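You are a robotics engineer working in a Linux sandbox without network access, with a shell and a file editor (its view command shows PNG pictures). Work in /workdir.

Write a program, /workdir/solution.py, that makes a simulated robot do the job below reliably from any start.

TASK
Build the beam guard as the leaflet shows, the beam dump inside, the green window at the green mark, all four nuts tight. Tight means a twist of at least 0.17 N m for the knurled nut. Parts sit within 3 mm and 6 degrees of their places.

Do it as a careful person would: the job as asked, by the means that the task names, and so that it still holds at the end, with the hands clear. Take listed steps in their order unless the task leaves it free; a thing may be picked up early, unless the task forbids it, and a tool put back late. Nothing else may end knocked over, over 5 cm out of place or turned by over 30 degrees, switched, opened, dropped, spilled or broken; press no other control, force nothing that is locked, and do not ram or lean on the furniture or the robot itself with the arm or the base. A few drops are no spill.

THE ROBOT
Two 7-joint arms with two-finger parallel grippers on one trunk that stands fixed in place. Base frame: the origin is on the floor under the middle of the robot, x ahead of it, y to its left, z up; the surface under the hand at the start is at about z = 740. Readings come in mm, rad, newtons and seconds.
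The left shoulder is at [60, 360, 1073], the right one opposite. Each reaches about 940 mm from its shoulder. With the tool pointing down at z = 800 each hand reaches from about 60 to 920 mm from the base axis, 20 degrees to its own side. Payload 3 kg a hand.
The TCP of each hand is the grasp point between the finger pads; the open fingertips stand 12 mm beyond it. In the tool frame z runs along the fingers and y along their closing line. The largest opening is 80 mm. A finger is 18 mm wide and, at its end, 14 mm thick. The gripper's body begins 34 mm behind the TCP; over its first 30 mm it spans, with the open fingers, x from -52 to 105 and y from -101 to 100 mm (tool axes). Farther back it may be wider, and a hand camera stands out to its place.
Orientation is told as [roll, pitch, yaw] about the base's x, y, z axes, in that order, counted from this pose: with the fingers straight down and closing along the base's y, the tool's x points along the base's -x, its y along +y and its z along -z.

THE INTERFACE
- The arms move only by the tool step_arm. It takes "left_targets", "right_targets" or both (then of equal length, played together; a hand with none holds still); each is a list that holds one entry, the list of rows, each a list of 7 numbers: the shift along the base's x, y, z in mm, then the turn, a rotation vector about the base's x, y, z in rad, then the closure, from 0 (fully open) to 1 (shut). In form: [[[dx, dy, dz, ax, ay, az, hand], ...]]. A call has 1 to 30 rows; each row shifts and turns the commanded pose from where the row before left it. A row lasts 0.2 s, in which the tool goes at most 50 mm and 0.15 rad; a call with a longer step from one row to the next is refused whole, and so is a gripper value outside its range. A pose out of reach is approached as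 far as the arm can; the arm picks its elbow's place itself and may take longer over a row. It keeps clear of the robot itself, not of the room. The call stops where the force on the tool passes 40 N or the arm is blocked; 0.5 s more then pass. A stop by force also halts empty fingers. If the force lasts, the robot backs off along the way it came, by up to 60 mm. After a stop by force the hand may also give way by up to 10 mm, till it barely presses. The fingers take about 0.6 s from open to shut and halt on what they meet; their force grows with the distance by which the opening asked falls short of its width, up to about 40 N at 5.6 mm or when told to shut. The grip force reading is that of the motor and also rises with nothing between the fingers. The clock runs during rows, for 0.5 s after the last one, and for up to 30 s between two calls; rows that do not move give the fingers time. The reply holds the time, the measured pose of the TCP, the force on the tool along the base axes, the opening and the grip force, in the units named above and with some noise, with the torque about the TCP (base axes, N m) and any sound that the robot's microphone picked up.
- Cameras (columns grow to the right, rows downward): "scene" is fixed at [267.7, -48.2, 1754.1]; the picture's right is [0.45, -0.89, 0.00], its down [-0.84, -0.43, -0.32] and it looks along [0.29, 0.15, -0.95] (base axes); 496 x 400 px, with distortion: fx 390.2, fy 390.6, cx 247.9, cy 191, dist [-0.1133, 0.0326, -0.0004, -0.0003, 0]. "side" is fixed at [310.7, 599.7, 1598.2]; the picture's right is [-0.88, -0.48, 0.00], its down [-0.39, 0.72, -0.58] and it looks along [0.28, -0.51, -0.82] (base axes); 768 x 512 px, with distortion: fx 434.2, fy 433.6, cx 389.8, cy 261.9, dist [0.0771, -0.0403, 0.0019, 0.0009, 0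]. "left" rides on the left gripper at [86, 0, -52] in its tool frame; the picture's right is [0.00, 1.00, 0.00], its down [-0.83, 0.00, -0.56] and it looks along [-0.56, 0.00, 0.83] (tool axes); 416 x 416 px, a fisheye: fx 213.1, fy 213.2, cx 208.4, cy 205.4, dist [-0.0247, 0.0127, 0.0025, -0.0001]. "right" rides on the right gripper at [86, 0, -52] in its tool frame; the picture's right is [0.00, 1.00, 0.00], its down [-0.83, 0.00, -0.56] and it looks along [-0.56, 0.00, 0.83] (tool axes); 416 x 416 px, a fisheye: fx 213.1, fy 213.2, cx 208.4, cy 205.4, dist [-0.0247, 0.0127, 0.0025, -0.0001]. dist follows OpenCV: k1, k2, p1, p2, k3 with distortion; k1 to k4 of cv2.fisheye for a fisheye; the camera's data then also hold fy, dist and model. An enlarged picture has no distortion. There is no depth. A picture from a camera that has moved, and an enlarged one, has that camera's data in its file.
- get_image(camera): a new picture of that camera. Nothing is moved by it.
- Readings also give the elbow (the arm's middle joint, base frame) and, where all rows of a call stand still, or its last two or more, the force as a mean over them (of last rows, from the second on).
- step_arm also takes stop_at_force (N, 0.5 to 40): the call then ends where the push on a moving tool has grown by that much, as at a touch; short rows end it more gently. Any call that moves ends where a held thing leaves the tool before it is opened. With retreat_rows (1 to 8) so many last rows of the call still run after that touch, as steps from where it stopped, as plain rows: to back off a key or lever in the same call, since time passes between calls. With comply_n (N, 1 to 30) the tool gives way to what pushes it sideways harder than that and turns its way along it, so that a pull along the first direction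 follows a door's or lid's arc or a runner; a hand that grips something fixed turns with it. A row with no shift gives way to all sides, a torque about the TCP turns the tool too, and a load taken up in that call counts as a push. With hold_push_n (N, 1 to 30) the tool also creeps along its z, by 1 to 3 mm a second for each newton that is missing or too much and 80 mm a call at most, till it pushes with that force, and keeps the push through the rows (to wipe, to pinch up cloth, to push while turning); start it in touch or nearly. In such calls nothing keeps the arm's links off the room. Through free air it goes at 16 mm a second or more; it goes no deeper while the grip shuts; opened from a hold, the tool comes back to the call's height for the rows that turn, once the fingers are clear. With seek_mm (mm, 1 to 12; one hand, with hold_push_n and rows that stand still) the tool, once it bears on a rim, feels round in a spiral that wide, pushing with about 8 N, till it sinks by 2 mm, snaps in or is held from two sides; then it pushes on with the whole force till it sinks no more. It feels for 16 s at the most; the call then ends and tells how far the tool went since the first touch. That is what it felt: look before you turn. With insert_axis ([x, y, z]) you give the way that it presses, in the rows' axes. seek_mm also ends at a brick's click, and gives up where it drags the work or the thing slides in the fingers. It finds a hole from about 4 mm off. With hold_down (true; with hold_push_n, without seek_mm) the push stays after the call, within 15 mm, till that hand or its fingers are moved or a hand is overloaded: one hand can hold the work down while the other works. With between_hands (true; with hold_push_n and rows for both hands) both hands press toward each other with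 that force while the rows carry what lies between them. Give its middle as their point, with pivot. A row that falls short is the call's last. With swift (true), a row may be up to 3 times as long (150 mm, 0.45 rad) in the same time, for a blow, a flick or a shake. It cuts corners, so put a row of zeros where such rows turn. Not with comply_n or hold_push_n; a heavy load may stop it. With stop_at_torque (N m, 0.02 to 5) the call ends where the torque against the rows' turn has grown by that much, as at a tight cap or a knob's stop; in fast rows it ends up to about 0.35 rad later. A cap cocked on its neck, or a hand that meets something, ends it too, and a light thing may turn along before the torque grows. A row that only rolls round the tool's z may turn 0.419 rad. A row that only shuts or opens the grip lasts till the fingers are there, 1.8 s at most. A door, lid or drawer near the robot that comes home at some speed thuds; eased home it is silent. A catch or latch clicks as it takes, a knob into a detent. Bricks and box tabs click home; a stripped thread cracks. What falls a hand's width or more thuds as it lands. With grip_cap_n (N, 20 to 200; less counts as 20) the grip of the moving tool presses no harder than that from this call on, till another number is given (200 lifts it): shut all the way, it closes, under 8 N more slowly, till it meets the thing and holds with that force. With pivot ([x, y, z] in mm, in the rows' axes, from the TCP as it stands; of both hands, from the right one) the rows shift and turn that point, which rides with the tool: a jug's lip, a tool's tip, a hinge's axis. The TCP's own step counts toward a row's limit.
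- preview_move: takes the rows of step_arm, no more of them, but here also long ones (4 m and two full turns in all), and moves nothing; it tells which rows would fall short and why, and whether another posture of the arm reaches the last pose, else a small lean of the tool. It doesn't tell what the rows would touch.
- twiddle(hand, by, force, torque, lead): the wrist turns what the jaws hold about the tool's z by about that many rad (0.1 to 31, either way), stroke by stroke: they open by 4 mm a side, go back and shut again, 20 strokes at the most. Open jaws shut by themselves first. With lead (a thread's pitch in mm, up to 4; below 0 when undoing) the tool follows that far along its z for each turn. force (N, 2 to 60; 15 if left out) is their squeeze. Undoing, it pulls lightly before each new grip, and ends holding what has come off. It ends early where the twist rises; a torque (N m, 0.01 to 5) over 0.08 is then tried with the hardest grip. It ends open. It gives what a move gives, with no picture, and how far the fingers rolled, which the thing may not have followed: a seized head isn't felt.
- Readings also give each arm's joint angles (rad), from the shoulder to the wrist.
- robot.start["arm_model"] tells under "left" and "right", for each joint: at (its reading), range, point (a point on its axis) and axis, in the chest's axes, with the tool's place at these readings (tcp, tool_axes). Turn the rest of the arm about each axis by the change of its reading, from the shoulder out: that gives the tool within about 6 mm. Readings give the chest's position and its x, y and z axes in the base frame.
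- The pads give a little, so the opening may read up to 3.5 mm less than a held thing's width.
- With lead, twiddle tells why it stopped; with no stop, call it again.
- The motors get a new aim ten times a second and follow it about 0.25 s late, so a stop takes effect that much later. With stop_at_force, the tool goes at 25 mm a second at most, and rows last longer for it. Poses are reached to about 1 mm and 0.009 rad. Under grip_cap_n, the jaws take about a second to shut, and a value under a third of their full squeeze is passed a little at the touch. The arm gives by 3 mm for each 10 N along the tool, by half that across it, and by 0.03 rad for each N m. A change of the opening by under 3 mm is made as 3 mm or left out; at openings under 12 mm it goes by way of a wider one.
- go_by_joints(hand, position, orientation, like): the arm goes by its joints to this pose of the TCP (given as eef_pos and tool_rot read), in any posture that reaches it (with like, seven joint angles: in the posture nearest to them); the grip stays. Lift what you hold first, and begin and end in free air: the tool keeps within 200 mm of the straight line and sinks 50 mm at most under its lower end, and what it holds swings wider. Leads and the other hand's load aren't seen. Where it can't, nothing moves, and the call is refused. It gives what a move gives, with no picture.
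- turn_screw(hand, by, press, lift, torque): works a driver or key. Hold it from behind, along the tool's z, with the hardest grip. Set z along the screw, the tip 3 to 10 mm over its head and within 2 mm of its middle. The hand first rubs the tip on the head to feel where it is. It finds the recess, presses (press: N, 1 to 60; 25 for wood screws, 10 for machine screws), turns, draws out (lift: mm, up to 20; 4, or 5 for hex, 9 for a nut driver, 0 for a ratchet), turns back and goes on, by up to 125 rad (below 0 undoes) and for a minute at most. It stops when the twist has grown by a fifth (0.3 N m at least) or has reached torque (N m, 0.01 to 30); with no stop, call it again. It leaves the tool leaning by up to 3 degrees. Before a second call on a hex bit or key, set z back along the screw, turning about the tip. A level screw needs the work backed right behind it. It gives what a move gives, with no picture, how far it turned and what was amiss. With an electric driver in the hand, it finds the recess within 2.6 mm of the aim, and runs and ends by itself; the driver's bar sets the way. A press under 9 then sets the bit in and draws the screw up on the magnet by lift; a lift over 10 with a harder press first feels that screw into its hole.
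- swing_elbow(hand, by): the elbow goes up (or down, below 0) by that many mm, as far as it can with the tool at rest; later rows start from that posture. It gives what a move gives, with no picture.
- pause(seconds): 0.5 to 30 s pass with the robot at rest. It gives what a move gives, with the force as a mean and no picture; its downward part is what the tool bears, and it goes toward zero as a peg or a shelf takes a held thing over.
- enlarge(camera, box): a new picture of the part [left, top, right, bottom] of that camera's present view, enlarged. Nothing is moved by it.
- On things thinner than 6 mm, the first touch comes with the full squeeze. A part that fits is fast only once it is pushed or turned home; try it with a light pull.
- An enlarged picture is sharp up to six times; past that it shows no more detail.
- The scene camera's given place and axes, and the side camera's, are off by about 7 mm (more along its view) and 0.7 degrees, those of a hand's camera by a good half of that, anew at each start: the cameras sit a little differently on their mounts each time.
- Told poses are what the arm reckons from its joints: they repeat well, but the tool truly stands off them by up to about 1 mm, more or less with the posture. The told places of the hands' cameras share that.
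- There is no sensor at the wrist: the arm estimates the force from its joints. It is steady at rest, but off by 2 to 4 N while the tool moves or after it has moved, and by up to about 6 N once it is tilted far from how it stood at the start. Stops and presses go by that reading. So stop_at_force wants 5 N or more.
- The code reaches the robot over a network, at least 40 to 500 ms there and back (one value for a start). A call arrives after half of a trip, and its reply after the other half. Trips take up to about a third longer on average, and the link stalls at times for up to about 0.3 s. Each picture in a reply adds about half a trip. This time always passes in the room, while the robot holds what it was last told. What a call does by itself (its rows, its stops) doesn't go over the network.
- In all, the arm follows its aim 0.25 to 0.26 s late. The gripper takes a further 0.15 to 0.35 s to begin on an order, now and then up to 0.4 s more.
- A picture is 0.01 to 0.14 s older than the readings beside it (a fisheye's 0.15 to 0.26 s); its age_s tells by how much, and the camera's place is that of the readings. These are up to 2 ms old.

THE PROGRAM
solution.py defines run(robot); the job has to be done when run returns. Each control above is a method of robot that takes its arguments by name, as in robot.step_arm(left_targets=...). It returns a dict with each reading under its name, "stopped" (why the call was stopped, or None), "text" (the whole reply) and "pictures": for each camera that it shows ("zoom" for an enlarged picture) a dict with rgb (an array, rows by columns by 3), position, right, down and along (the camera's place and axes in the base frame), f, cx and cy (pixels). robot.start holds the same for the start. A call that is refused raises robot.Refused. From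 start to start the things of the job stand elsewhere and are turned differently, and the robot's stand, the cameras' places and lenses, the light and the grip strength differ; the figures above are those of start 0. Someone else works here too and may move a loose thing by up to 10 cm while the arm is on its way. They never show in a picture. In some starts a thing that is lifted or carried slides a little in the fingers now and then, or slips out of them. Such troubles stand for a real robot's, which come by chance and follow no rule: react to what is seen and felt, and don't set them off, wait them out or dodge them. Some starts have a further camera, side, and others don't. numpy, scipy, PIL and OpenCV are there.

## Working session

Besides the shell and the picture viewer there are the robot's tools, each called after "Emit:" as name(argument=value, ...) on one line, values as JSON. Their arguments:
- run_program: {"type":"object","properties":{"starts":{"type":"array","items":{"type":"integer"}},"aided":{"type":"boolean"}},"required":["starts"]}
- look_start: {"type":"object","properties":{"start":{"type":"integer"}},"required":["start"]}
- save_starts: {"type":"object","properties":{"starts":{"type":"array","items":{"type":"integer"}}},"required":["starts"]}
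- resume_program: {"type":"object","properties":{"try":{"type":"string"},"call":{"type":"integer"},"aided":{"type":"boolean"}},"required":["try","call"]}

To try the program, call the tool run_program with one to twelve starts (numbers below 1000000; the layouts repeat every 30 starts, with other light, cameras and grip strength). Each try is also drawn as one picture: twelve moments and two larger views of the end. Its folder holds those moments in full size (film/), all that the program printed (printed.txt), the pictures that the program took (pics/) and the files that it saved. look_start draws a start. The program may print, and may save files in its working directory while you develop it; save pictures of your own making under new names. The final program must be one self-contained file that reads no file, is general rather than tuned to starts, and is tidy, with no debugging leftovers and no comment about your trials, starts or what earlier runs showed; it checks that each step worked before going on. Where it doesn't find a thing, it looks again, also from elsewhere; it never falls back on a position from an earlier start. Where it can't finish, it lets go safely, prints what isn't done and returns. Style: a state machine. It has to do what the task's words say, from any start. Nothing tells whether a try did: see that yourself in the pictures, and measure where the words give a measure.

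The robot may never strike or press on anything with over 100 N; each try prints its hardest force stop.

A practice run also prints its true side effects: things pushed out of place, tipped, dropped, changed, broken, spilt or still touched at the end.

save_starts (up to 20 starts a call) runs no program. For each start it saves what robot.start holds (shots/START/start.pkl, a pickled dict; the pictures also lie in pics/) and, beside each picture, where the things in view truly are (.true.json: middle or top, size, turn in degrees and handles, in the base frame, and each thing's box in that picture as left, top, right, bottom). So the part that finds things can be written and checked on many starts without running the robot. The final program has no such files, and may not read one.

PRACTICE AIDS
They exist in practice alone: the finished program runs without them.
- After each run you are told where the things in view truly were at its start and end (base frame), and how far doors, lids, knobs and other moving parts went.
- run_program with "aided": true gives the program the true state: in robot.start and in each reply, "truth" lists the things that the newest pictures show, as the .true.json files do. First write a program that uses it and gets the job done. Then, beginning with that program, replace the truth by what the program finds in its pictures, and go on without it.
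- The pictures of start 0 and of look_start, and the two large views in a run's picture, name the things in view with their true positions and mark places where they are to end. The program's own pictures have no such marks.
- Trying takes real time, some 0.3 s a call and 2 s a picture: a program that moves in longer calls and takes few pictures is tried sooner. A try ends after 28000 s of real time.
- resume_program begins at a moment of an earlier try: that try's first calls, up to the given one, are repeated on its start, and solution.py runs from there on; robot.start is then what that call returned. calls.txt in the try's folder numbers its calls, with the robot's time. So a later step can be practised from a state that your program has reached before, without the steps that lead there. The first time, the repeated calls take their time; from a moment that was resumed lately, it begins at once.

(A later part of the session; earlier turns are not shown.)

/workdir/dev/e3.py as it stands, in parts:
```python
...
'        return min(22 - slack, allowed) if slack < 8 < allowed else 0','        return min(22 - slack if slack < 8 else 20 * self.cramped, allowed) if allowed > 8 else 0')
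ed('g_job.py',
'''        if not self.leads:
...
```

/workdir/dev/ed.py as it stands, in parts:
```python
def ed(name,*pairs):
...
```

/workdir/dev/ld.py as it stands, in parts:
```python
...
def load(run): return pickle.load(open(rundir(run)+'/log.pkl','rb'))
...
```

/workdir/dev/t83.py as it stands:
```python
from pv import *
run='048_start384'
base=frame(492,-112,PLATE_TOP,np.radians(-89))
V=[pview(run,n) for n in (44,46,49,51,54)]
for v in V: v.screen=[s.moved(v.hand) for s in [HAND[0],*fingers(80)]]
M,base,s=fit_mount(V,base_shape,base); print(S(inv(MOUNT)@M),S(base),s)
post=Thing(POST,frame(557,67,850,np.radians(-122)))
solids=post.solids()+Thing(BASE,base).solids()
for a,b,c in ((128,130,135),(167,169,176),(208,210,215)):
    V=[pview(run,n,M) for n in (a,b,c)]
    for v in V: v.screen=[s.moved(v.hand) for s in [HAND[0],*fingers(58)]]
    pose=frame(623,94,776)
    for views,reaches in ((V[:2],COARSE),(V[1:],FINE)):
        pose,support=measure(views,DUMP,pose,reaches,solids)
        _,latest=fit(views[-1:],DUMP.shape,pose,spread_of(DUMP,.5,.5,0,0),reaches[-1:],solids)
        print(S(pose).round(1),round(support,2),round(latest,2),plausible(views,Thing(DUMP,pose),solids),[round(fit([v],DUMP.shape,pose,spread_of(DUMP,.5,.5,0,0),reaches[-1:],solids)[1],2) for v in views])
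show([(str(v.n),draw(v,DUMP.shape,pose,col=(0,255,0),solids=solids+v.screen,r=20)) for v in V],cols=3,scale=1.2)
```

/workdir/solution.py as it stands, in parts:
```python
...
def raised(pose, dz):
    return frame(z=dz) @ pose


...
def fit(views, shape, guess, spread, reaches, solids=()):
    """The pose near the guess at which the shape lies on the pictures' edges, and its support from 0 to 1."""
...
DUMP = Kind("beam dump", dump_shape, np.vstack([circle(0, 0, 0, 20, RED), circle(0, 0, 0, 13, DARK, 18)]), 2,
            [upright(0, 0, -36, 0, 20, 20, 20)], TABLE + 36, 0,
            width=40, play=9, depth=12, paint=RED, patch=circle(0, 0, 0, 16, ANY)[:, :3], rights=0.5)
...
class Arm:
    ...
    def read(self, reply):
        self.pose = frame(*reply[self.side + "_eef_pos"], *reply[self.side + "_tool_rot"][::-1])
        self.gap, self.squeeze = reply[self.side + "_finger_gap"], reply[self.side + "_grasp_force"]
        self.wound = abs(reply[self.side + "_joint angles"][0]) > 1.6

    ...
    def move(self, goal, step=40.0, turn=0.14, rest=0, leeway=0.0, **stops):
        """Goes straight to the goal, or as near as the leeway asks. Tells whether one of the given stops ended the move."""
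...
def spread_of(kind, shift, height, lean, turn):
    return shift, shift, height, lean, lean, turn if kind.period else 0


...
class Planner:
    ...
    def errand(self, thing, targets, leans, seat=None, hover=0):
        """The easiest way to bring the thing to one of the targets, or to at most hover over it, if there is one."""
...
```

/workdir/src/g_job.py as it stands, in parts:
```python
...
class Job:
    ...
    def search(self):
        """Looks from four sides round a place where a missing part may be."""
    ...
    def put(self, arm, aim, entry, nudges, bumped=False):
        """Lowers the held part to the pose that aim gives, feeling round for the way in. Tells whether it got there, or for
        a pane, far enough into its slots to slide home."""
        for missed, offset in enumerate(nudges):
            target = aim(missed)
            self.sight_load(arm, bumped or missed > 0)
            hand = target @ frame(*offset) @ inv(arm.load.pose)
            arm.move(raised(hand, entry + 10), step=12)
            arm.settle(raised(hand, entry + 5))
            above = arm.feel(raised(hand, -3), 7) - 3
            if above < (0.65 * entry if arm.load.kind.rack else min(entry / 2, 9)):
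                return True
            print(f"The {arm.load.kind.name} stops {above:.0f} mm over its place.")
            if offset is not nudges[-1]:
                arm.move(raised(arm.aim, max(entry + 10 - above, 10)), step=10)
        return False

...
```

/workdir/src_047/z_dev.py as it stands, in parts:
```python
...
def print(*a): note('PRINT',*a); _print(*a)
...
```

View /workdir/tmp/a.png

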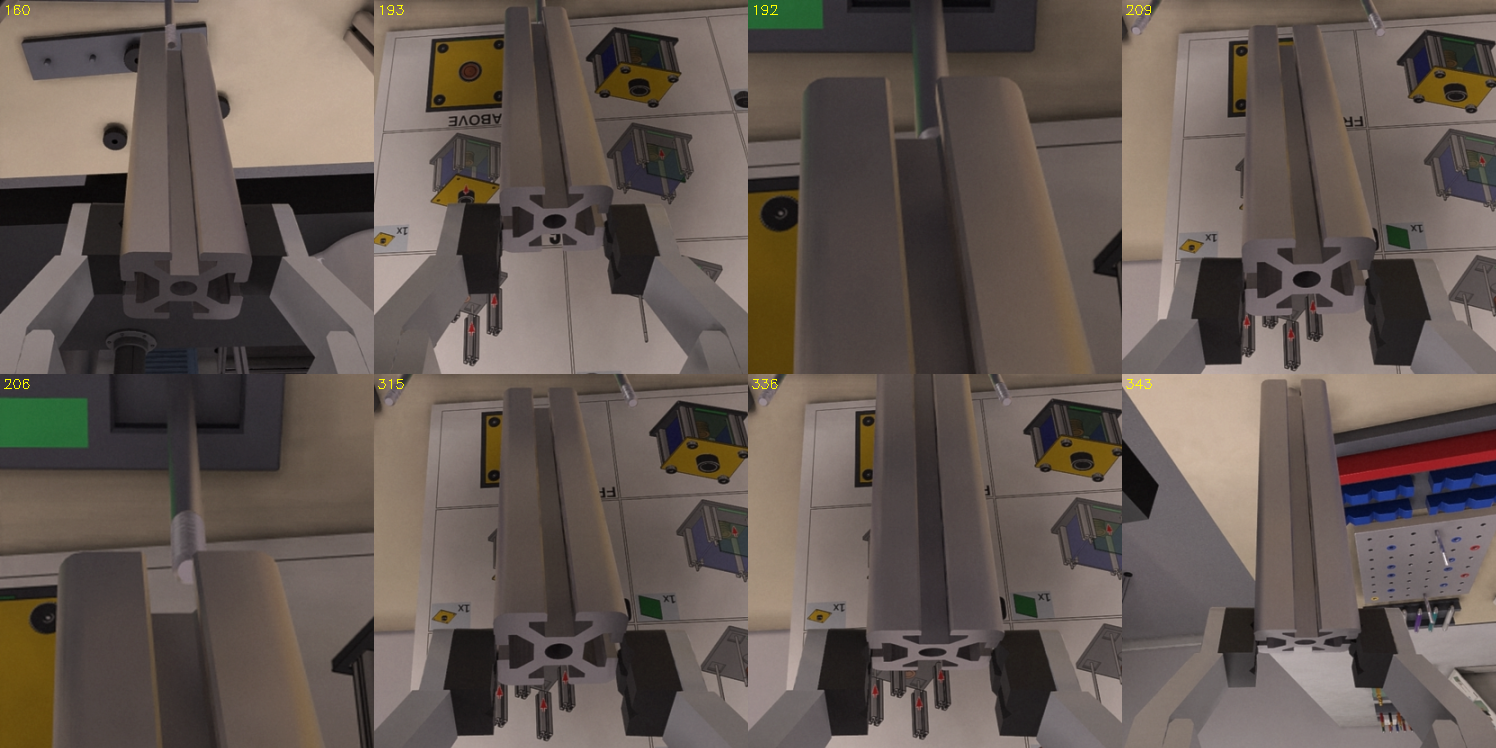

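```bash
cd /workdir; python3 - <<'E'
import glob,re,collections
rows=[]
for f in sorted(glob.glob('runs/0[234]?_start*/notes.txt')):
    cur=None
    for l in open(f):
        if '== ' in l:
            if cur and cur[1]: rows.append(cur)
            cur=[f[5:-10],[],0,''] if 'INSERT' in l else None
        elif cur is not None:
            m=re.search(r'load post ([\d.]+) \[(.*)\]',l)
            if m: v=[float(x) for x in m[2].split()]; cur[1].append((float(m[1]),v[2],v[4]))
            if 'post stops' in l: cur[2]+=1
            if 'PRINT INSERT' in l: cur[3]=l.split('INSERT:')[1].strip()[:30]
H=collections.defaultdict(list)
for r in rows: H[int((8-r[1][0][1])//3*3) if r[1][0][1]<6.5 else -1].append(r[2])
for k in sorted(H): print(k,len(H[k]),collections.Counter(H[k]).most_common(8))
for r in rows:
    if r[2]>=2 or min(x[1] for x in r[1])<-3: print(r[0],r[2],r[3],[(a,round(b),round(c)) for a,b,c in r[1][:3]])
E
```

```text
-1 713 [(0, 699), (1, 12), (5, 1), (12, 1)]
12 3 [(0, 2), (1, 1)]
025_start119 1  [(0.95, 8, 0), (0.93, -4, 0)]
025_start93 0  [(0.98, -5, 0)]
026_start120 5  [(0.87, 8, 0), (0.95, 8, 0), (0.95, 8, 0)]
026_start130 12 the post does not go in [(0.85, 8, 0), (0.88, 8, 0), (0.88, 8, 0)]
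029_start179 0  [(0.77, -4, 0)]
045_start367 1  [(0.85, 8, 0), (0.87, -10, 0)]
047_start378 1 the post does not sit in the f [(0.3, -6, 0), (0.3, -6, 0)]
```

```bash
cd /workdir/dev; python3 - <<'E'
from ed import ed
ed('g_job.py','''            if offset is not nudges[-1]:
                arm.move(raised(arm.aim, max(entry + 10 - above, 10)), step=10)
''','''            dangles = norm((arm.load.pose - inv(self.errand.grip))[:3, 3]) > 10
            if offset is nudges[-1] or (missed and dangles):
                break
            arm.move(raised(arm.aim, max(entry + 10 - above, 10)), step=10)
''')
E
python3 - <<'E'
s=open('t83.py').read()
s=s.replace("        print(S(pose)","        print([round(float(fit([v],DUMP.shape,pose,spread_of(DUMP,1,1,0,0),(1.5,reaches[-1]),solids)[1]),2) for v in views]); 0 and print(S(pose)")
exec(s)
E
cd ..; sh mk.sh; awk 'length>128' solution.py; python3 dev/unused.py; diff -r src_047 src | grep '^[<>]' | cut -c1-140; python3 -m pyflakes solution.py 2>&1 | head
```

```text
[ 0.95  2.14 -0.32 -0.17  0.28  0.44] [ 492.78 -111.88  754.     -0.      0.    -89.34] 0.8413245727145985
[0.94, 0.93]
[0.94, 0.93]
[0.94, 0.92]
[0.95, 0.92]
[0.94, 0.94]
[0.95, 0.93]
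once: ['search', 'set_down', 'drag', 'tighten', 'pick', 'check']
leaflet_shape {'eye'}
>     shallow: float = 3.0     # by how much less deep the fingers may hold it
<            width=24, play=7.5, depth=-0.5, sure=0.34, patch=circle(0, 0, -5, 7, ANY)[:, :3], rights=0.8)
>            width=24, play=7.5, depth=-0.5, shallow=7, sure=0.34, patch=circle(0, 0, -5, 7, ANY)[:, :3], rights=0.8)
<             hands = [raised(hand, min(sunk(hand, gap, floor), 7 if kind is NUT else 3)) for hand in origins @ grip]
>             hands = [raised(hand, min(sunk(hand, gap, floor), kind.shallow)) for hand in origins @ grip]
<         _, latest = fit(views[-1:], kind.shape, pose, spread_of(kind, 0.5, 0.5, 0, 0), reaches[-1:], solids)
<         if support < kind.sure + 0.14 or latest < kind.sure or not plausible(views, Thing(kind, pose), solids):
>         each = [fit([view], kind.shape, pose, spread_of(kind, 1, 1, 0, 0), (1.5, reaches[-1]), solids)[1] for view in views]
>         seen = max(support, np.mean(each)) > kind.sure + 0.14 and each[-1] > kind.sure
>         if not seen or not plausible(views, Thing(kind, pose), solids):
>             self.planner.failed.append(errand.origin @ errand.grip)
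<         hand = errand.origin @ errand.grip
<         arm.settle(backed(hand, min(kind.depth + 20 + 15 * thing.tipped, 45)))
<         if arm.feel(hand, 7) > 3:
<             raise Setback(f"the fingers met something beside the {kind.name}")
>         self.reach_round(arm, thing, errand.origin @ errand.grip)
>     def reach_round(self, arm, thing, hand):
>         """Lowers the open fingers round a part. If they meet something, they try once more, less widely opened, and make do
>         with a shallow hold."""
>         kind = thing.kind
>         above = backed(hand, min(kind.depth + 20 + 15 * thing.tipped, 45))
>         arm.settle(above)
>         if arm.feel(hand, 7) <= 3:
>             return
>         arm.settle(above)
>         arm.open_to(kind.width + 7)
>         short = arm.feel(hand, 7)
>         if short > kind.shallow:
>             raise Setback(f"the fingers met something beside the {kind.name}")
>         if short > 0:
>             arm.move(backed(arm.aim, 1.5), rest=1)
> 
<             if offset is not nudges[-1]:
<                 arm.move(raised(arm.aim, max(entry + 10 - above, 10)), step=10)
>             dangles = norm((arm.load.pose - inv(self.errand.grip))[:3, 3]) > 10
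>             if offset is nudges[-1] or (missed and dangles):
>                 break
>             arm.move(raised(arm.aim, max(entry + 10 - above, 10)), step=10)
python3.13: No module named pyflakes
```

Emit:
run_program(starts=[384,391,393,394,395,396,397,398,399,400,401,402])

```text
start 384: the program ran to its end; ended at 1703 s after 972 calls; force stops 0; side effects: none; picture: runs/049_start384/film.png
truly, at the start (base frame, mm): guard base middle [492.0, -112.0, 809.0], turned -89.0 degrees; beam dump middle [623.0, 94.0, 758.0], turned -10.0 degrees; guard panel middle [585.0, -299.0, 798.0], turned -94.0 degrees; guard panel middle [460.0, -290.0, 798.0], turned -94.0 degrees; guard panel middle [544.0, -296.0, 798.0], turned -94.0 degrees; laser window middle [502.0, -293.0, 798.0], turned -94.0 degrees; slotted post middle [370.0, -385.0, 795.0], turned 123.0 degrees; slotted post middle [288.0, 0.0, 795.0], turned 108.0 degrees; slotted post middle [314.0, -380.0, 795.0], turned -106.0 degrees; slotted post middle [557.0, 67.0, 795.0], turned -122.0 degrees; guard roof middle [400.0, 153.0, 755.0], turned -129.0 degrees; knurled nut middle [362.0, -17.0, 755.0], turned -90.0 degrees; knurled nut middle [362.0, -59.0, 755.0], turned -90.0 degrees; knurled nut middle [309.0, -119.0, 747.0], turned 157.0 degrees; knurled nut middle [398.0, -283.0, 747.0], turned 110.0 degrees; end stop middle [517.0, -480.0, 767.0], turned 0.0 degrees
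truly, at the end (base frame, mm): guard base middle [491.0, -113.0, 809.0], turned -89.0 degrees; beam dump middle [491.0, -113.0, 766.0], turned -70.0 degrees; guard panel middle [491.0, -50.0, 806.0], turned -179.0 degrees; guard panel middle [493.0, -175.0, 806.0], turned -179.0 degrees; guard panel middle [553.0, -112.0, 806.0], turned -89.0 degrees; laser window middle [430.0, -113.0, 806.0], turned -89.0 degrees; slotted post middle [430.0, -176.0, 804.0], turned 91.0 degrees; slotted post middle [554.0, -174.0, 804.0], turned 0.0 degrees; slotted post middle [552.0, -50.0, 804.0], turned -89.0 degrees; slotted post middle [428.0, -52.0, 804.0], turned -88.0 degrees; guard roof middle [491.0, -112.0, 874.0], turned -179.0 degrees; knurled nut middle [552.0, -50.0, 871.0], turned 154.0 degrees; knurled nut middle [428.0, -52.0, 871.0], turned 61.0 degrees; knurled nut middle [430.0, -176.0, 871.0], turned -47.0 degrees; knurled nut middle [554.0, -174.0, 871.0], turned 123.0 degrees; vee block middle [463.0, -569.0, 762.0], turned 0.0 degrees
The beam guard is built and its nuts are tight.

start 391: the program ran to its end; ended at 1793 s after 996 calls; force stops 0; side effects: none; picture: runs/049_start391/film.png
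truly, at the start (base frame, mm): guard base middle [506.0, -127.0, 809.0], turned -91.0 degrees; beam dump middle [631.0, 82.0, 758.0], turned 163.0 degrees; guard panel middle [632.0, -300.0, 798.0], turned -89.0 degrees; guard panel middle [506.0, -303.0, 798.0], turned -89.0 degrees; guard panel middle [590.0, -301.0, 798.0], turned -89.0 degrees; laser window middle [548.0, -302.0, 798.0], turned -89.0 degrees; slotted post middle [414.0, -382.0, 795.0], turned -10.0 degrees; slotted post middle [477.0, -458.0, 795.0], turned 121.0 degrees; slotted post middle [441.0, -285.0, 795.0], turned 16.0 degrees; slotted post middle [659.0, 4.0, 795.0], turned -173.0 degrees; guard roof middle [427.0, 93.0, 755.0], turned -52.0 degrees; knurled nut middle [381.0, -61.0, 747.0], turned -158.0 degrees; knurled nut middle [316.0, -58.0, 747.0], turned 151.0 degrees; knurled nut middle [289.0, -169.0, 747.0], turned 169.0 degrees; knurled nut middle [361.0, -312.0, 755.0], turned -9.0 degrees; end stop middle [517.0, -530.0, 767.0], turned 0.0 degrees
truly, at the end (base frame, mm): guard base middle [506.0, -127.0, 809.0], turned -91.0 degrees; beam dump middle [506.0, -127.0, 766.0], turned 102.0 degrees; guard panel middle [505.0, -189.0, 806.0], turned 179.0 degrees; guard panel middle [507.0, -64.0, 806.0], turned 179.0 degrees; guard panel middle [568.0, -128.0, 806.0], turned -91.0 degrees; laser window middle [444.0, -126.0, 806.0], turned -91.0 degrees; slotted post middle [569.0, -65.0, 804.0], turned -90.0 degrees; slotted post middle [567.0, -190.0, 804.0], turned 0.0 degrees; slotted post middle [443.0, -188.0, 804.0], turned -91.0 degrees; slotted post middle [445.0, -64.0, 804.0], turned 180.0 degrees; guard roof middle [506.0, -126.0, 874.0], turned -91.0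 degrees; knurled nut middle [569.0, -66.0, 871.0], turned -47.0 degrees; knurled nut middle [445.0, -64.0, 871.0], turned -49.0 degrees; knurled nut middle [443.0, -188.0, 871.0], turned 130.0 degrees; knurled nut middle [567.0, -190.0, 871.0], turned -115.0 degrees; vee block middle [463.0, -577.0, 762.0], turned 0.0 degrees
The nut stops 7 mm over its place.
The nut stops 7 mm over its place.
The beam guard is built and its nuts are tight.

start 393: the program ran to its end; ended at 1539 s after 956 calls; force stops 0; side effects: none; picture: runs/049_start393/film.png
truly, at the start (base frame, mm): guard base middle [634.0, -49.0, 809.0], turned -84.0 degrees; beam dump middle [648.0, 205.0, 758.0], turned 81.0 degrees; guard panel middle [729.0, -252.0, 798.0], turned -86.0 degrees; guard panel middle [603.0, -260.0, 798.0], turned -86.0 degrees; guard panel middle [687.0, -255.0, 798.0], turned -86.0 degrees; laser window middle [645.0, -258.0, 798.0], turned -86.0 degrees; slotted post middle [458.0, -290.0, 795.0], turned 85.0 degrees; slotted post middle [631.0, -363.0, 795.0], turned -74.0 degrees; slotted post middle [430.0, -155.0, 795.0], turned 20.0 degrees; slotted post middle [754.0, 302.0, 795.0], turned 3.0 degrees; guard roof middle [487.0, 202.0, 755.0], turned -49.0 degrees; knurled nut middle [390.0, 28.0, 747.0], turned -59.0 degrees; knurled nut middle [494.0, 1.0, 755.0], turned -97.0 degrees; knurled nut middle [387.0, -32.0, 747.0], turned 155.0 degrees; knurled nut middle [410.0, -103.0, 747.0], turned 160.0 degrees; end stop middle [617.0, -430.0, 767.0], turned 0.0 degrees
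truly, at the end (base frame, mm): guard base middle [635.0, -49.0, 809.0], turned -85.0 degrees; beam dump middle [634.0, -49.0, 766.0], turned -94.0 degrees; guard panel middle [630.0, 13.0, 806.0], turned -175.0 degrees; guard panel middle [641.0, -110.0, 806.0], turned -175.0 degrees; guard panel middle [697.0, -42.0, 806.0], turned -85.0 degrees; laser window middle [573.0, -54.0, 806.0], turned -85.0 degrees; slotted post middle [702.0, -105.0, 804.0], turned -85.0 degrees; slotted post middle [579.0, -116.0, 804.0], turned -174.0 degrees; slotted post middle [568.0, 7.0, 804.0], turned -175.0 degrees; slotted post middle [691.0, 18.0, 804.0], turned 4.0 degrees; guard roof middle [634.0, -50.0, 874.0], turned 95.0 degrees; knurled nut middle [702.0, -106.0, 871.0], turned -139.0 degrees; knurled nut middle [579.0, -117.0, 871.0], turned -68.0 degrees; knurled nut middle [691.0, 18.0, 871.0], turned 121.0 degrees; knurled nut middle [568.0, 7.0, 871.0], turned 118.0 degrees; spacer sleeve middle [440.0, -580.0, 761.0], turned -90.0 degrees
The beam guard is built and its nuts are tight.

start 394: the program ran to its end; ended at 1566 s after 913 calls; force stops 0; side effects: none; picture: runs/049_start394/film.png
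truly, at the start (base frame, mm): guard base middle [693.0, -34.0, 809.0], turned -68.0 degrees; beam dump middle [785.0, 122.0, 758.0], turned -101.0 degrees; guard panel middle [744.0, -241.0, 798.0], turned -92.0 degrees; guard panel middle [618.0, -238.0, 798.0], turned -92.0 degrees; guard panel middle [702.0, -240.0, 798.0], turned -92.0 degrees; laser window middle [660.0, -239.0, 798.0], turned -92.0 degrees; slotted post middle [457.0, -203.0, 795.0], turned -59.0 degrees; slotted post middle [517.0, -369.0, 795.0], turned 105.0 degrees; slotted post middle [731.0, -355.0, 795.0], turned 51.0 degrees; slotted post middle [759.0, 195.0, 795.0], turned 172.0 degrees; guard roof middle [584.0, 204.0, 755.0], turned -118.0 degrees; knurled nut middle [426.0, 140.0, 747.0], turned 123.0 degrees; knurled nut middle [462.0, 22.0, 747.0], turned 174.0 degrees; knurled nut middle [450.0, -62.0, 747.0], turned 124.0 degrees; knurled nut middle [543.0, -197.0, 747.0], turned -41.0 degrees; panel rack middle [681.0, -239.0, 753.0], turned -92.0 degrees
truly, at the end (base frame, mm): guard base middle [693.0, -33.0, 809.0], turned -68.0 degrees; beam dump middle [693.0, -33.0, 766.0], turned 27.0 degrees; guard panel middle [670.0, 23.0, 806.0], turned -158.0 degrees; guard panel middle [717.0, -91.0, 806.0], turned -158.0 degrees; guard panel middle [750.0, -9.0, 806.0], turned -67.0 degrees; laser window middle [636.0, -56.0, 806.0], turned -68.0 degrees; slotted post middle [613.0, 0.0, 804.0], turned -68.0 degrees; slotted post middle [659.0, -114.0, 804.0], turned 110.0 degrees; slotted post middle [774.0, -67.0, 804.0], turned 23.0 degrees; slotted post middle [727.0, 47.0, 804.0], turned -158.0 degrees; guard roof middle [693.0, -34.0, 874.0], turned -158.0 degrees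; knurled nut middle [612.0, 1.0, 871.0], turned 37.0 degrees; knurled nut middle [774.0, -67.0, 871.0], turned 59.0 degrees; knurled nut middle [727.0, 47.0, 871.0], turned 120.0 degrees; knurled nut middle [659.0, -114.0, 871.0], turned 54.0 degrees; spacer sleeve middle [490.0, -580.0, 761.0], turned -90.0 degrees
The beam guard is built and its nuts are tight.

start 395: the program ran to its end; ended at 1429 s after 915 calls; force stops 0; side effects: none; picture: runs/049_start395/film.png
truly, at the start (base frame, mm): guard base middle [616.0, -64.0, 809.0], turned -93.0 degrees; beam dump middle [701.0, 108.0, 758.0], turned 129.0 degrees; guard panel middle [702.0, -280.0, 798.0], turned -102.0 degrees; guard panel middle [578.0, -254.0, 798.0], turned -102.0 degrees; guard panel middle [661.0, -272.0, 798.0], turned -102.0 degrees; laser window middle [619.0, -263.0, 798.0], turned -102.0 degrees; slotted post middle [502.0, -412.0, 795.0], turned -85.0 degrees; slotted post middle [796.0, -371.0, 795.0], turned -75.0 degrees; slotted post middle [443.0, -293.0, 795.0], turned 157.0 degrees; slotted post middle [704.0, 189.0, 795.0], turned -120.0 degrees; guard roof middle [548.0, 159.0, 755.0], turned 86.0 degrees; knurled nut middle [461.0, 20.0, 755.0], turned 107.0 degrees; knurled nut middle [381.0, -181.0, 747.0], turned 52.0 degrees; knurled nut middle [440.0, -50.0, 755.0], turned 38.0 degrees; knurled nut middle [473.0, -165.0, 747.0], turned -69.0 degrees; nut board middle [455.0, -28.0, 747.0], turned -79.0 degrees
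truly, at the end (base frame, mm): guard base middle [617.0, -64.0, 809.0], turned -94.0 degrees; beam dump middle [617.0, -64.0, 766.0], turned -101.0 degrees; guard panel middle [622.0, -2.0, 806.0], turned 176.0 degrees; guard panel middle [613.0, -126.0, 806.0], turned 176.0 degrees; guard panel middle [679.0, -66.0, 806.0], turned -94.0 degrees; laser window middle [555.0, -58.0, 806.0], turned -94.0 degrees; slotted post middle [551.0, -122.0, 804.0], turned 177.0 degrees; slotted post middle [683.0, -6.0, 804.0], turned -4.0 degrees; slotted post middle [675.0, -130.0, 804.0], turned 177.0 degrees; slotted post middle [560.0, 2.0, 804.0], turned -3.0 degrees; guard roof middle [617.0, -64.0, 874.0], turned 86.0 degrees; knurled nut middle [683.0, -7.0, 871.0], turned -95.0 degrees; knurled nut middle [559.0, 2.0, 871.0], turned 14.0 degrees; knurled nut middle [675.0, -130.0, 871.0], turned 69.0 degrees; knurled nut middle [551.0, -122.0, 871.0], turned -68.0 degrees; spacer sleeve middle [440.0, -630.0, 761.0], turned -90.0 degrees
The beam guard is built and its nuts are tight.

start 396: the program ran to its end; ended at 1799 s after 921 calls; force stops 0; side effects: none; picture: runs/049_start396/film.png
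truly, at the start (base frame, mm): guard base middle [615.0, 62.0, 809.0], turned 9.0 degrees; beam dump middle [616.0, 214.0, 758.0], turned -137.0 degrees; guard panel middle [696.0, -146.0, 798.0], turned -99.0 degrees; guard panel middle [571.0, -127.0, 798.0], turned -99.0 degrees; guard panel middle [654.0, -139.0, 798.0], turned -99.0 degrees; laser window middle [613.0, -133.0, 798.0], turned -99.0 degrees; slotted post middle [595.0, -258.0, 795.0], turned -123.0 degrees; slotted post middle [433.0, -142.0, 795.0], turned 0.0 degrees; slotted post middle [397.0, -57.0, 795.0], turned 75.0 degrees; slotted post middle [716.0, 230.0, 795.0], turned 54.0 degrees; guard roof middle [464.0, 366.0, 755.0], turned 104.0 degrees; knurled nut middle [434.0, 187.0, 747.0], turned -91.0 degrees; knurled nut middle [470.0, 8.0, 755.0], turned -98.0 degrees; knurled nut middle [433.0, 104.0, 747.0], turned 25.0 degrees; knurled nut middle [458.0, -75.0, 755.0], turned -98.0 degrees; end stop middle [617.0, -330.0, 767.0], turned 0.0 degrees
truly, at the end (base frame, mm): guard base middle [615.0, 62.0, 809.0], turned 9.0 degrees; beam dump middle [615.0, 62.0, 766.0], turned -82.0 degrees; guard panel middle [677.0, 71.0, 806.0], turned -81.0 degrees; guard panel middle [555.0, 52.0, 806.0], turned -81.0 degrees; guard panel middle [606.0, 124.0, 806.0], turned -171.0 degrees; laser window middle [625.0, 2.0, 806.0], turned -171.0 degrees; slotted post middle [564.0, -8.0, 804.0], turned -80.0 degrees; slotted post middle [666.0, 133.0, 804.0], turned -171.0 degrees; slotted post middle [544.0, 113.0, 804.0], turned -170.0 degrees; slotted post middle [686.0, 11.0, 804.0], turned -172.0 degrees; guard roof middle [615.0, 62.0, 874.0], turned 99.0 degrees; knurled nut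 middle [544.0, 114.0, 871.0], turned 105.0 degrees; knurled nut middle [666.0, 133.0, 871.0], turned 14.0 degrees; knurled nut middle [686.0, 11.0, 871.0], turned -91.0 degrees; knurled nut middle [564.0, -9.0, 871.0], turned -146.0 degrees; thick washer middle [440.0, -560.0, 757.0], turned -90.0 degrees
The beam guard is built and its nuts are tight.

start 397: the program ran to its end; ended at 1573 s after 990 calls; force stops 0; side effects: none; picture: runs/049_start397/film.png
truly, at the start (base frame, mm): guard base middle [581.0, -114.0, 809.0], turned -90.0 degrees; beam dump middle [627.0, 50.0, 758.0], turned 37.0 degrees; guard panel middle [610.0, -285.0, 798.0], turned -90.0 degrees; guard panel middle [484.0, -285.0, 798.0], turned -90.0 degrees; guard panel middle [568.0, -285.0, 798.0], turned -90.0 degrees; laser window middle [526.0, -285.0, 798.0], turned -90.0 degrees; slotted post middle [396.0, -303.0, 795.0], turned 173.0 degrees; slotted post middle [431.0, -6.0, 795.0], turned 41.0 degrees; slotted post middle [454.0, -401.0, 795.0], turned 44.0 degrees; slotted post middle [556.0, 18.0, 795.0], turned -114.0 degrees; guard roof middle [439.0, 165.0, 755.0], turned -70.0 degrees; knurled nut middle [288.0, 12.0, 747.0], turned -32.0 degrees; knurled nut middle [309.0, -46.0, 747.0], turned 165.0 degrees; knurled nut middle [370.0, -240.0, 756.0], turned 177.0 degrees; knurled nut middle [443.0, -105.0, 747.0], turned -92.0 degrees; end stop middle [517.0, -480.0, 767.0], turned 0.0 degrees
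truly, at the end (base frame, mm): guard base middle [581.0, -114.0, 809.0], turned -90.0 degrees; beam dump middle [581.0, -113.0, 766.0], turned 52.0 degrees; guard panel middle [582.0, -176.0, 806.0], turned -180.0 degrees; guard panel middle [643.0, -112.0, 806.0], turned 91.0 degrees; guard panel middle [581.0, -51.0, 806.0], turned 180.0 degrees; laser window middle [519.0, -114.0, 806.0], turned -90.0 degrees; slotted post middle [519.0, -176.0, 804.0], turned -179.0 degrees; slotted post middle [519.0, -52.0, 804.0], turned 90.0 degrees; slotted post middle [643.0, -176.0, 804.0], turned 0.0 degrees; slotted post middle [643.0, -52.0, 804.0], turned -89.0 degrees; guard roof middle [581.0, -114.0, 874.0], turned -90.0 degrees; knurled nut middle [519.0, -176.0, 871.0], turned -166.0 degrees; knurled nut middle [519.0, -52.0, 871.0], turned 45.0 degrees; knurled nut middle [643.0, -52.0, 871.0], turned 71.0 degrees; knurled nut middle [643.0, -176.0, 871.0], turned -81.0 degrees; vee block middle [463.0, -569.0, 762.0], turned 0.0 degrees
INSERT: the post has slipped out
The beam guard is built and its nuts are tight.

start 398: the program ran to its end; ended at 1491 s after 955 calls; force stops 0; side effects: none; picture: runs/049_start398/film.png
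truly, at the start (base frame, mm): guard base middle [653.0, 9.0, 809.0], turned 15.0 degrees; beam dump middle [670.0, 166.0, 758.0], turned -116.0 degrees; guard panel middle [720.0, -211.0, 798.0], turned -88.0 degrees; guard panel middle [594.0, -216.0, 798.0], turned -88.0 degrees; guard panel middle [678.0, -213.0, 798.0], turned -88.0 degrees; laser window middle [636.0, -215.0, 798.0], turned -88.0 degrees; slotted post middle [403.0, 173.0, 795.0], turned -147.0 degrees; slotted post middle [530.0, -185.0, 795.0], turned -19.0 degrees; slotted post middle [450.0, -192.0, 795.0], turned 5.0 degrees; slotted post middle [742.0, 287.0, 795.0], turned -56.0 degrees; guard roof middle [483.0, 335.0, 755.0], turned -76.0 degrees; knurled nut middle [483.0, 183.0, 747.0], turned -2.0 degrees; knurled nut middle [382.0, 44.0, 747.0], turned -77.0 degrees; knurled nut middle [512.0, -50.0, 747.0], turned 76.0 degrees; knurled nut middle [401.0, -79.0, 747.0], turned -23.0 degrees; nut board middle [462.0, 20.0, 747.0], turned -90.0 degrees
truly, at the end (base frame, mm): guard base middle [653.0, 9.0, 809.0], turned 15.0 degrees; beam dump middle [653.0, 9.0, 766.0], turned -10.0 degrees; guard panel middle [638.0, 69.0, 806.0], turned -165.0 degrees; guard panel middle [593.0, -7.0, 806.0], turned -75.0 degrees; guard panel middle [713.0, 26.0, 806.0], turned -75.0 degrees; laser window middle [670.0, -51.0, 806.0], turned -165.0 degrees; slotted post middle [610.0, -67.0, 804.0], turned 105.0 degrees; slotted post middle [729.0, -35.0, 804.0], turned 16.0 degrees; slotted post middle [697.0, 85.0, 804.0], turned 16.0 degrees; slotted post middle [577.0, 52.0, 804.0], turned -75.0 degrees; guard roof middle [653.0, 9.0, 874.0], turned -75.0 degrees; knurled nut middle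 [610.0, -67.0, 871.0], turned 178.0 degrees; knurled nut middle [696.0, 85.0, 871.0], turned -5.0 degrees; knurled nut middle [729.0, -34.0, 871.0], turned -45.0 degrees; knurled nut middle [577.0, 52.0, 871.0], turned 53.0 degrees; spacer sleeve middle [440.0, -570.0, 761.0], turned -90.0 degrees
The beam guard is built and its nuts are tight.

start 399: the program ran to its end; ended at 1519 s after 968 calls; force stops 0; side effects: none; picture: runs/049_start399/film.png
truly, at the start (base frame, mm): guard base middle [523.0, 103.0, 809.0], turned -88.0 degrees; beam dump middle [622.0, 293.0, 758.0], turned 160.0 degrees; guard panel middle [554.0, -107.0, 798.0], turned -70.0 degrees; guard panel middle [436.0, -151.0, 798.0], turned -70.0 degrees; guard panel middle [514.0, -121.0, 798.0], turned -70.0 degrees; laser window middle [475.0, -136.0, 798.0], turned -70.0 degrees; slotted post middle [340.0, -116.0, 795.0], turned -103.0 degrees; slotted post middle [654.0, -22.0, 795.0], turned -169.0 degrees; slotted post middle [704.0, -218.0, 795.0], turned 67.0 degrees; slotted post middle [729.0, 337.0, 795.0], turned 9.0 degrees; guard roof middle [455.0, 332.0, 755.0], turned 9.0 degrees; knurled nut middle [304.0, 32.0, 747.0], turned -92.0 degrees; knurled nut middle [363.0, 133.0, 750.0], turned 3.0 degrees; knurled nut middle [390.0, 13.0, 755.0], turned 33.0 degrees; knurled nut middle [337.0, -55.0, 747.0], turned 110.0 degrees; end stop middle [517.0, -330.0, 767.0], turned 0.0 degrees
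truly, at the end (base frame, mm): guard base middle [523.0, 103.0, 809.0], turned -89.0 degrees; beam dump middle [524.0, 104.0, 766.0], turned 26.0 degrees; guard panel middle [525.0, 42.0, 806.0], turned -179.0 degrees; guard panel middle [522.0, 166.0, 806.0], turned 2.0 degrees; guard panel middle [585.0, 105.0, 806.0], turned -89.0 degrees; laser window middle [461.0, 102.0, 806.0], turned -88.0 degrees; slotted post middle [587.0, 43.0, 804.0], turned -88.0 degrees; slotted post middle [459.0, 164.0, 804.0], turned 91.0 degrees; slotted post middle [463.0, 40.0, 804.0], turned 1.0 degrees; slotted post middle [583.0, 167.0, 804.0], turned 91.0 degrees; guard roof middle [523.0, 104.0, 874.0], turned -178.0 degrees; knurled nut middle [459.0, 164.0, 871.0], turned 153.0 degrees; knurled nut middle [587.0, 43.0, 871.0], turned -103.0 degrees; knurled nut middle [583.0, 167.0, 871.0], turned 167.0 degrees; knurled nut middle [463.0, 40.0, 871.0], turned 59.0 degrees; clamp bar middle [386.0, -600.0, 761.0], turned -90.0 degrees
The nut stops 8 mm over its place.
The beam guard is built and its nuts are tight.

start 400: the program ran to its end; ended at 1604 s after 962 calls; force stops 0; side effects: none; picture: runs/049_start400/film.png
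truly, at the start (base frame, mm): guard base middle [652.0, 0.0, 809.0], turned -171.0 degrees; beam dump middle [743.0, 232.0, 758.0], turned 20.0 degrees; guard panel middle [723.0, -208.0, 798.0], turned -78.0 degrees; guard panel middle [599.0, -234.0, 798.0], turned -78.0 degrees; guard panel middle [681.0, -216.0, 798.0], turned -78.0 degrees; laser window middle [640.0, -225.0, 798.0], turned -78.0 degrees; slotted post middle [387.0, -155.0, 795.0], turned -67.0 degrees; slotted post middle [505.0, -240.0, 795.0], turned 46.0 degrees; slotted post middle [441.0, -238.0, 795.0], turned 130.0 degrees; slotted post middle [663.0, 246.0, 795.0], turned -162.0 degrees; guard roof middle [501.0, 270.0, 755.0], turned 27.0 degrees; knurled nut middle [500.0, 48.0, 747.0], turned -56.0 degrees; knurled nut middle [515.0, 106.0, 747.0], turned -179.0 degrees; knurled nut middle [460.0, -114.0, 747.0], turned -11.0 degrees; knurled nut middle [489.0, -171.0, 747.0], turned 162.0 degrees; end stop middle [617.0, -380.0, 767.0], turned 0.0 degrees
truly, at the end (base frame, mm): guard base middle [651.0, 1.0, 809.0], turned -171.0 degrees; beam dump middle [652.0, 1.0, 766.0], turned -136.0 degrees; guard panel middle [661.0, -60.0, 806.0], turned -171.0 degrees; guard panel middle [590.0, -9.0, 806.0], turned -81.0 degrees; guard panel middle [713.0, 11.0, 806.0], turned -81.0 degrees; laser window middle [643.0, 62.0, 806.0], turned -171.0 degrees; slotted post middle [581.0, 53.0, 804.0], turned 10.0 degrees; slotted post middle [722.0, -51.0, 804.0], turned 99.0 degrees; slotted post middle [704.0, 72.0, 804.0], turned -81.0 degrees; slotted post middle [600.0, -70.0, 804.0], turned -171.0 degrees; guard roof middle [652.0, 0.0, 874.0], turned 9.0 degrees; knurled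 nut middle [703.0, 72.0, 871.0], turned -143.0 degrees; knurled nut middle [722.0, -51.0, 871.0], turned -89.0 degrees; knurled nut middle [581.0, 53.0, 871.0], turned 12.0 degrees; knurled nut middle [600.0, -70.0, 871.0], turned -163.0 degrees; spacer sleeve middle [440.0, -570.0, 761.0], turned -90.0 degrees
PICK: the roof has slipped out
The nut stops 7 mm over its place.
The beam guard is built and its nuts are tight.

start 401: the program ran to its end; ended at 1973 s after 1255 calls; force stops 0; side effects: none; picture: runs/049_start401/film.png
truly, at the start (base frame, mm): guard base middle [546.0, -30.0, 809.0], turned 38.0 degrees; beam dump middle [533.0, 265.0, 758.0], turned -99.0 degrees; guard panel middle [614.0, -236.0, 798.0], turned -88.0 degrees; guard panel middle [488.0, -241.0, 798.0], turned -88.0 degrees; guard panel middle [572.0, -238.0, 798.0], turned -88.0 degrees; laser window middle [530.0, -239.0, 798.0], turned -88.0 degrees; slotted post middle [385.0, -316.0, 795.0], turned 103.0 degrees; slotted post middle [413.0, -243.0, 795.0], turned 155.0 degrees; slotted post middle [278.0, -108.0, 795.0], turned -126.0 degrees; slotted post middle [536.0, 165.0, 795.0], turned -10.0 degrees; guard roof middle [370.0, 224.0, 755.0], turned 73.0 degrees; knurled nut middle [285.0, -21.0, 747.0], turned -161.0 degrees; knurled nut middle [390.0, 11.0, 755.0], turned -31.0 degrees; knurled nut middle [402.0, -57.0, 752.0], turned 91.0 degrees; knurled nut middle [342.0, -191.0, 747.0], turned -104.0 degrees; end stop middle [517.0, -430.0, 767.0], turned 0.0 degrees
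truly, at the end (base frame, mm): guard base middle [545.0, -30.0, 809.0], turned 38.0 degrees; beam dump middle [545.0, -31.0, 766.0], turned 73.0 degrees; guard panel middle [507.0, 19.0, 806.0], turned -142.0 degrees; guard panel middle [497.0, -68.0, 806.0], turned -52.0 degrees; guard panel middle [595.0, 9.0, 806.0], turned -52.0 degrees; laser window middle [583.0, -80.0, 806.0], turned -142.0 degrees; slotted post middle [535.0, -117.0, 804.0], turned -52.0 degrees; slotted post middle [458.0, -20.0, 804.0], turned 129.0 degrees; slotted post middle [633.0, -41.0, 804.0], turned 39.0 degrees; slotted post middle [556.0, 57.0, 804.0], turned -51.0 degrees; guard roof middle [546.0, -30.0, 874.0], turned 38.0 degrees; knurled nut middle [556.0, 57.0, 871.0], turned 157.0 degrees; knurled nut middle [535.0, -117.0, 871.0], turned 22.0 degrees; knurled nut middle [632.0, -41.0, 871.0], turned 11.0 degrees; knurled nut middle [458.0, -20.0, 871.0], turned 169.0 degrees; spacer sleeve middle [340.0, -580.0, 761.0], turned -90.0 degrees
The beam dump is not where it was seen.
INSERT: the beam dump has slipped out
PICK: the fingers met something beside the beam dump
The post is not where it was seen.
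PLAN: no post is to be had
PICK: the blue panel has slipped out
The beam guard is built and its nuts are tight.

start 402: the program ran to its end; ended at 1737 s after 793 calls; force stops 0; side effects: none; picture: runs/049_start402/film.png
truly, at the start (base frame, mm): guard base middle [730.0, -42.0, 809.0], turned -3.0 degrees; beam dump middle [741.0, 107.0, 758.0], turned 6.0 degrees; guard panel middle [716.0, -238.0, 798.0], turned -79.0 degrees; guard panel middle [592.0, -262.0, 798.0], turned -79.0 degrees; guard panel middle [675.0, -246.0, 798.0], turned -79.0 degrees; laser window middle [633.0, -254.0, 798.0], turned -79.0 degrees; slotted post middle [488.0, -153.0, 795.0], turned 106.0 degrees; slotted post middle [433.0, -27.0, 795.0], turned -79.0 degrees; slotted post middle [496.0, -294.0, 795.0], turned 84.0 degrees; slotted post middle [578.0, 53.0, 795.0], turned -145.0 degrees; guard roof middle [583.0, 219.0, 755.0], turned 21.0 degrees; knurled nut middle [440.0, 92.0, 747.0], turned -5.0 degrees; knurled nut middle [599.0, -13.0, 747.0], turned -77.0 degrees; knurled nut middle [437.0, -103.0, 747.0], turned -106.0 degrees; knurled nut middle [593.0, -74.0, 747.0], turned -150.0 degrees; nut board middle [512.0, -30.0, 747.0], turned -90.0 degrees
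truly, at the end (base frame, mm): guard base middle [690.0, -44.0, 809.0], turned -3.0 degrees; beam dump middle [691.0, -44.0, 766.0], turned 93.0 degrees; guard panel middle [629.0, -40.0, 806.0], turned -93.0 degrees; guard panel middle [534.0, -273.0, 757.0], turned -79.0 degrees; guard panel middle [696.0, 18.0, 806.0], turned -3.0 degrees; laser window middle [633.0, -254.0, 798.0], turned -79.0 degrees; slotted post middle [626.0, -103.0, 804.0], turned 87.0 degrees; slotted post middle [632.0, 21.0, 804.0], turned -92.0 degrees; slotted post middle [756.0, 15.0, 804.0], turned -3.0 degrees; slotted post middle [749.0, -108.0, 804.0], turned 178.0 degrees; guard roof middle [583.0, 219.0, 755.0], turned 21.0 degrees; knurled nut middle [440.0, 92.0, 747.0], turned -5.0 degrees; knurled nut middle [561.0, 69.0, 747.0], turned -2.0 degrees; knurled nut middle [437.0, -103.0, 747.0], turned -106.0 degrees; knurled nut middle [430.0, 300.0, 747.0], turned -165.0 degrees; spacer sleeve middle [490.0, -580.0, 761.0], turned -90.0 degrees
The beam dump stops 4 mm over its place.
INSERT: the blue panel has slipped out
PLAN: no blue panel is to be had
PLAN: no blue panel is to be had
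The blue panel is not where it was seen.
PLAN: no blue panel is to be had
The blue panel is not where it was seen.
PLAN: no blue panel is to be had
The blue panel is not where it was seen.
PLAN: no blue panel is to be had
The blue panel is not where it was seen.
PLAN: no blue panel is to be had
The blue panel is not where it was seen.
PLAN: no blue panel is to be had
Not done: blue panel not fitted, green window not fitted, roof not fitted, nut not fitted, nut not fitted, nut not fitted, nut not fitted
```

```bash
cd /workdir; cmp solution.py runs/049_start402/solution.py && echo same; python3 - <<'E'
import numpy as np
# true end places from the run's report: base(x,y,deg), dump, panels, window, posts, roof, nuts
R={393:((635,-49,-85),(634,-49),[(630,13,-175),(641,-110,-175),(697,-42,-85)],(573,-54,-85),[(702,-105,-85),(579,-116,-174),(568,7,-175),(691,18,4)],(634,-50,95),[(702,-106),(579,-117),(691,18),(568,7)]),
394:((693,-33,-68),(693,-33),[(670,23,-158),(717,-91,-158),(750,-9,-67)],(636,-56,-68),[(613,0,-68),(659,-114,110),(774,-67,23),(727,47,-158)],(693,-34,-158),[(612,1),(774,-67),(727,47),(659,-114)]),
395:((617,-64,-94),(617,-64),[(622,-2,176),(613,-126,176),(679,-66,-94)],(555,-58,-94),[(551,-122,177),(683,-6,-4),(675,-130,177),(560,2,-3)],(617,-64,86),[(683,-7),(559,2),(675,-130),(551,-122)]),
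396:((615,62,9),(615,62),[(677,71,-81),(555,52,-81),(606,124,-171)],(625,2,-171),[(564,-8,-80),(666,133,-171),(544,113,-170),(686,11,-172)],(615,62,99),[(544,114),(666,133),(686,11),(564,-9)]),
397:((581,-114,-90),(581,-113),[(582,-176,-180),(643,-112,91),(581,-51,180)],(519,-114,-90),[(519,-176,-179),(519,-52,90),(643,-176,0),(643,-52,-89)],(581,-114,-90),[(519,-176),(519,-52),(643,-52),(643,-176)]),
398:((653,9,15),(653,9),[(638,69,-165),(593,-7,-75),(713,26,-75)],(670,-51,-165),[(610,-67,105),(729,-35,16),(697,85,16),(577,52,-75)],(653,9,-75),[(610,-67),(696,85),(729,-34),(577,52)]),
399:((523,103,-89),(524,104),[(525,42,-179),(522,166,2),(585,105,-89)],(461,102,-88),[(587,43,-88),(459,164,91),(463,40,1),(583,167,91)],(523,104,-178),[(459,164),(587,43),(583,167),(463,40)]),
400:((651,1,-171),(652,1),[(661,-60,-171),(590,-9,-81),(713,11,-81)],(643,62,-171),[(581,53,10),(722,-51,99),(704,72,-81),(600,-70,-171)],(652,0,9),[(703,72),(722,-51),(581,53),(600,-70)]),
401:((545,-30,38),(545,-31),[(507,19,-142),(497,-68,-52),(595,9,-52)],(583,-80,-142),[(535,-117,-52),(458,-20,129),(633,-41,39),(556,57,-51)],(546,-30,38),[(556,57),(535,-117),(632,-41),(458,-20)])}
for n,(b,d,pa,w,po,r,nu) in R.items():
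    z=lambda p:(complex(*p[:2])-complex(*b[:2]))*np.exp(-1j*np.radians(b[2]))
    rods=[62*complex(a,c) for a in(1,-1) for c in(1,-1)]
    e=[abs(z(d)),abs(z(r)),abs(z(w)+62j)]+[min(abs(z(p)-q) for q in(62,-62,62j)) for p in pa]+[min(abs(z(p)-q) for q in rods) for p in po+nu]
    a=[abs((p[2]-b[2]+45)%90-45) for p in pa+po+[w,r]]
    print(n,f'worst {max(e):.1f} mm, {max(a)} deg')
E
```

```text
same
393 worst 1.6 mm, 1 deg
394 worst 1.5 mm, 2 deg
395 worst 2.3 mm, 1 deg
396 worst 1.3 mm, 1 deg
397 worst 2.0 mm, 1 deg
398 worst 1.1 mm, 1 deg
399 worst 1.4 mm, 1 deg
400 worst 1.7 mm, 1 deg
401 worst 1.4 mm, 1 deg
```

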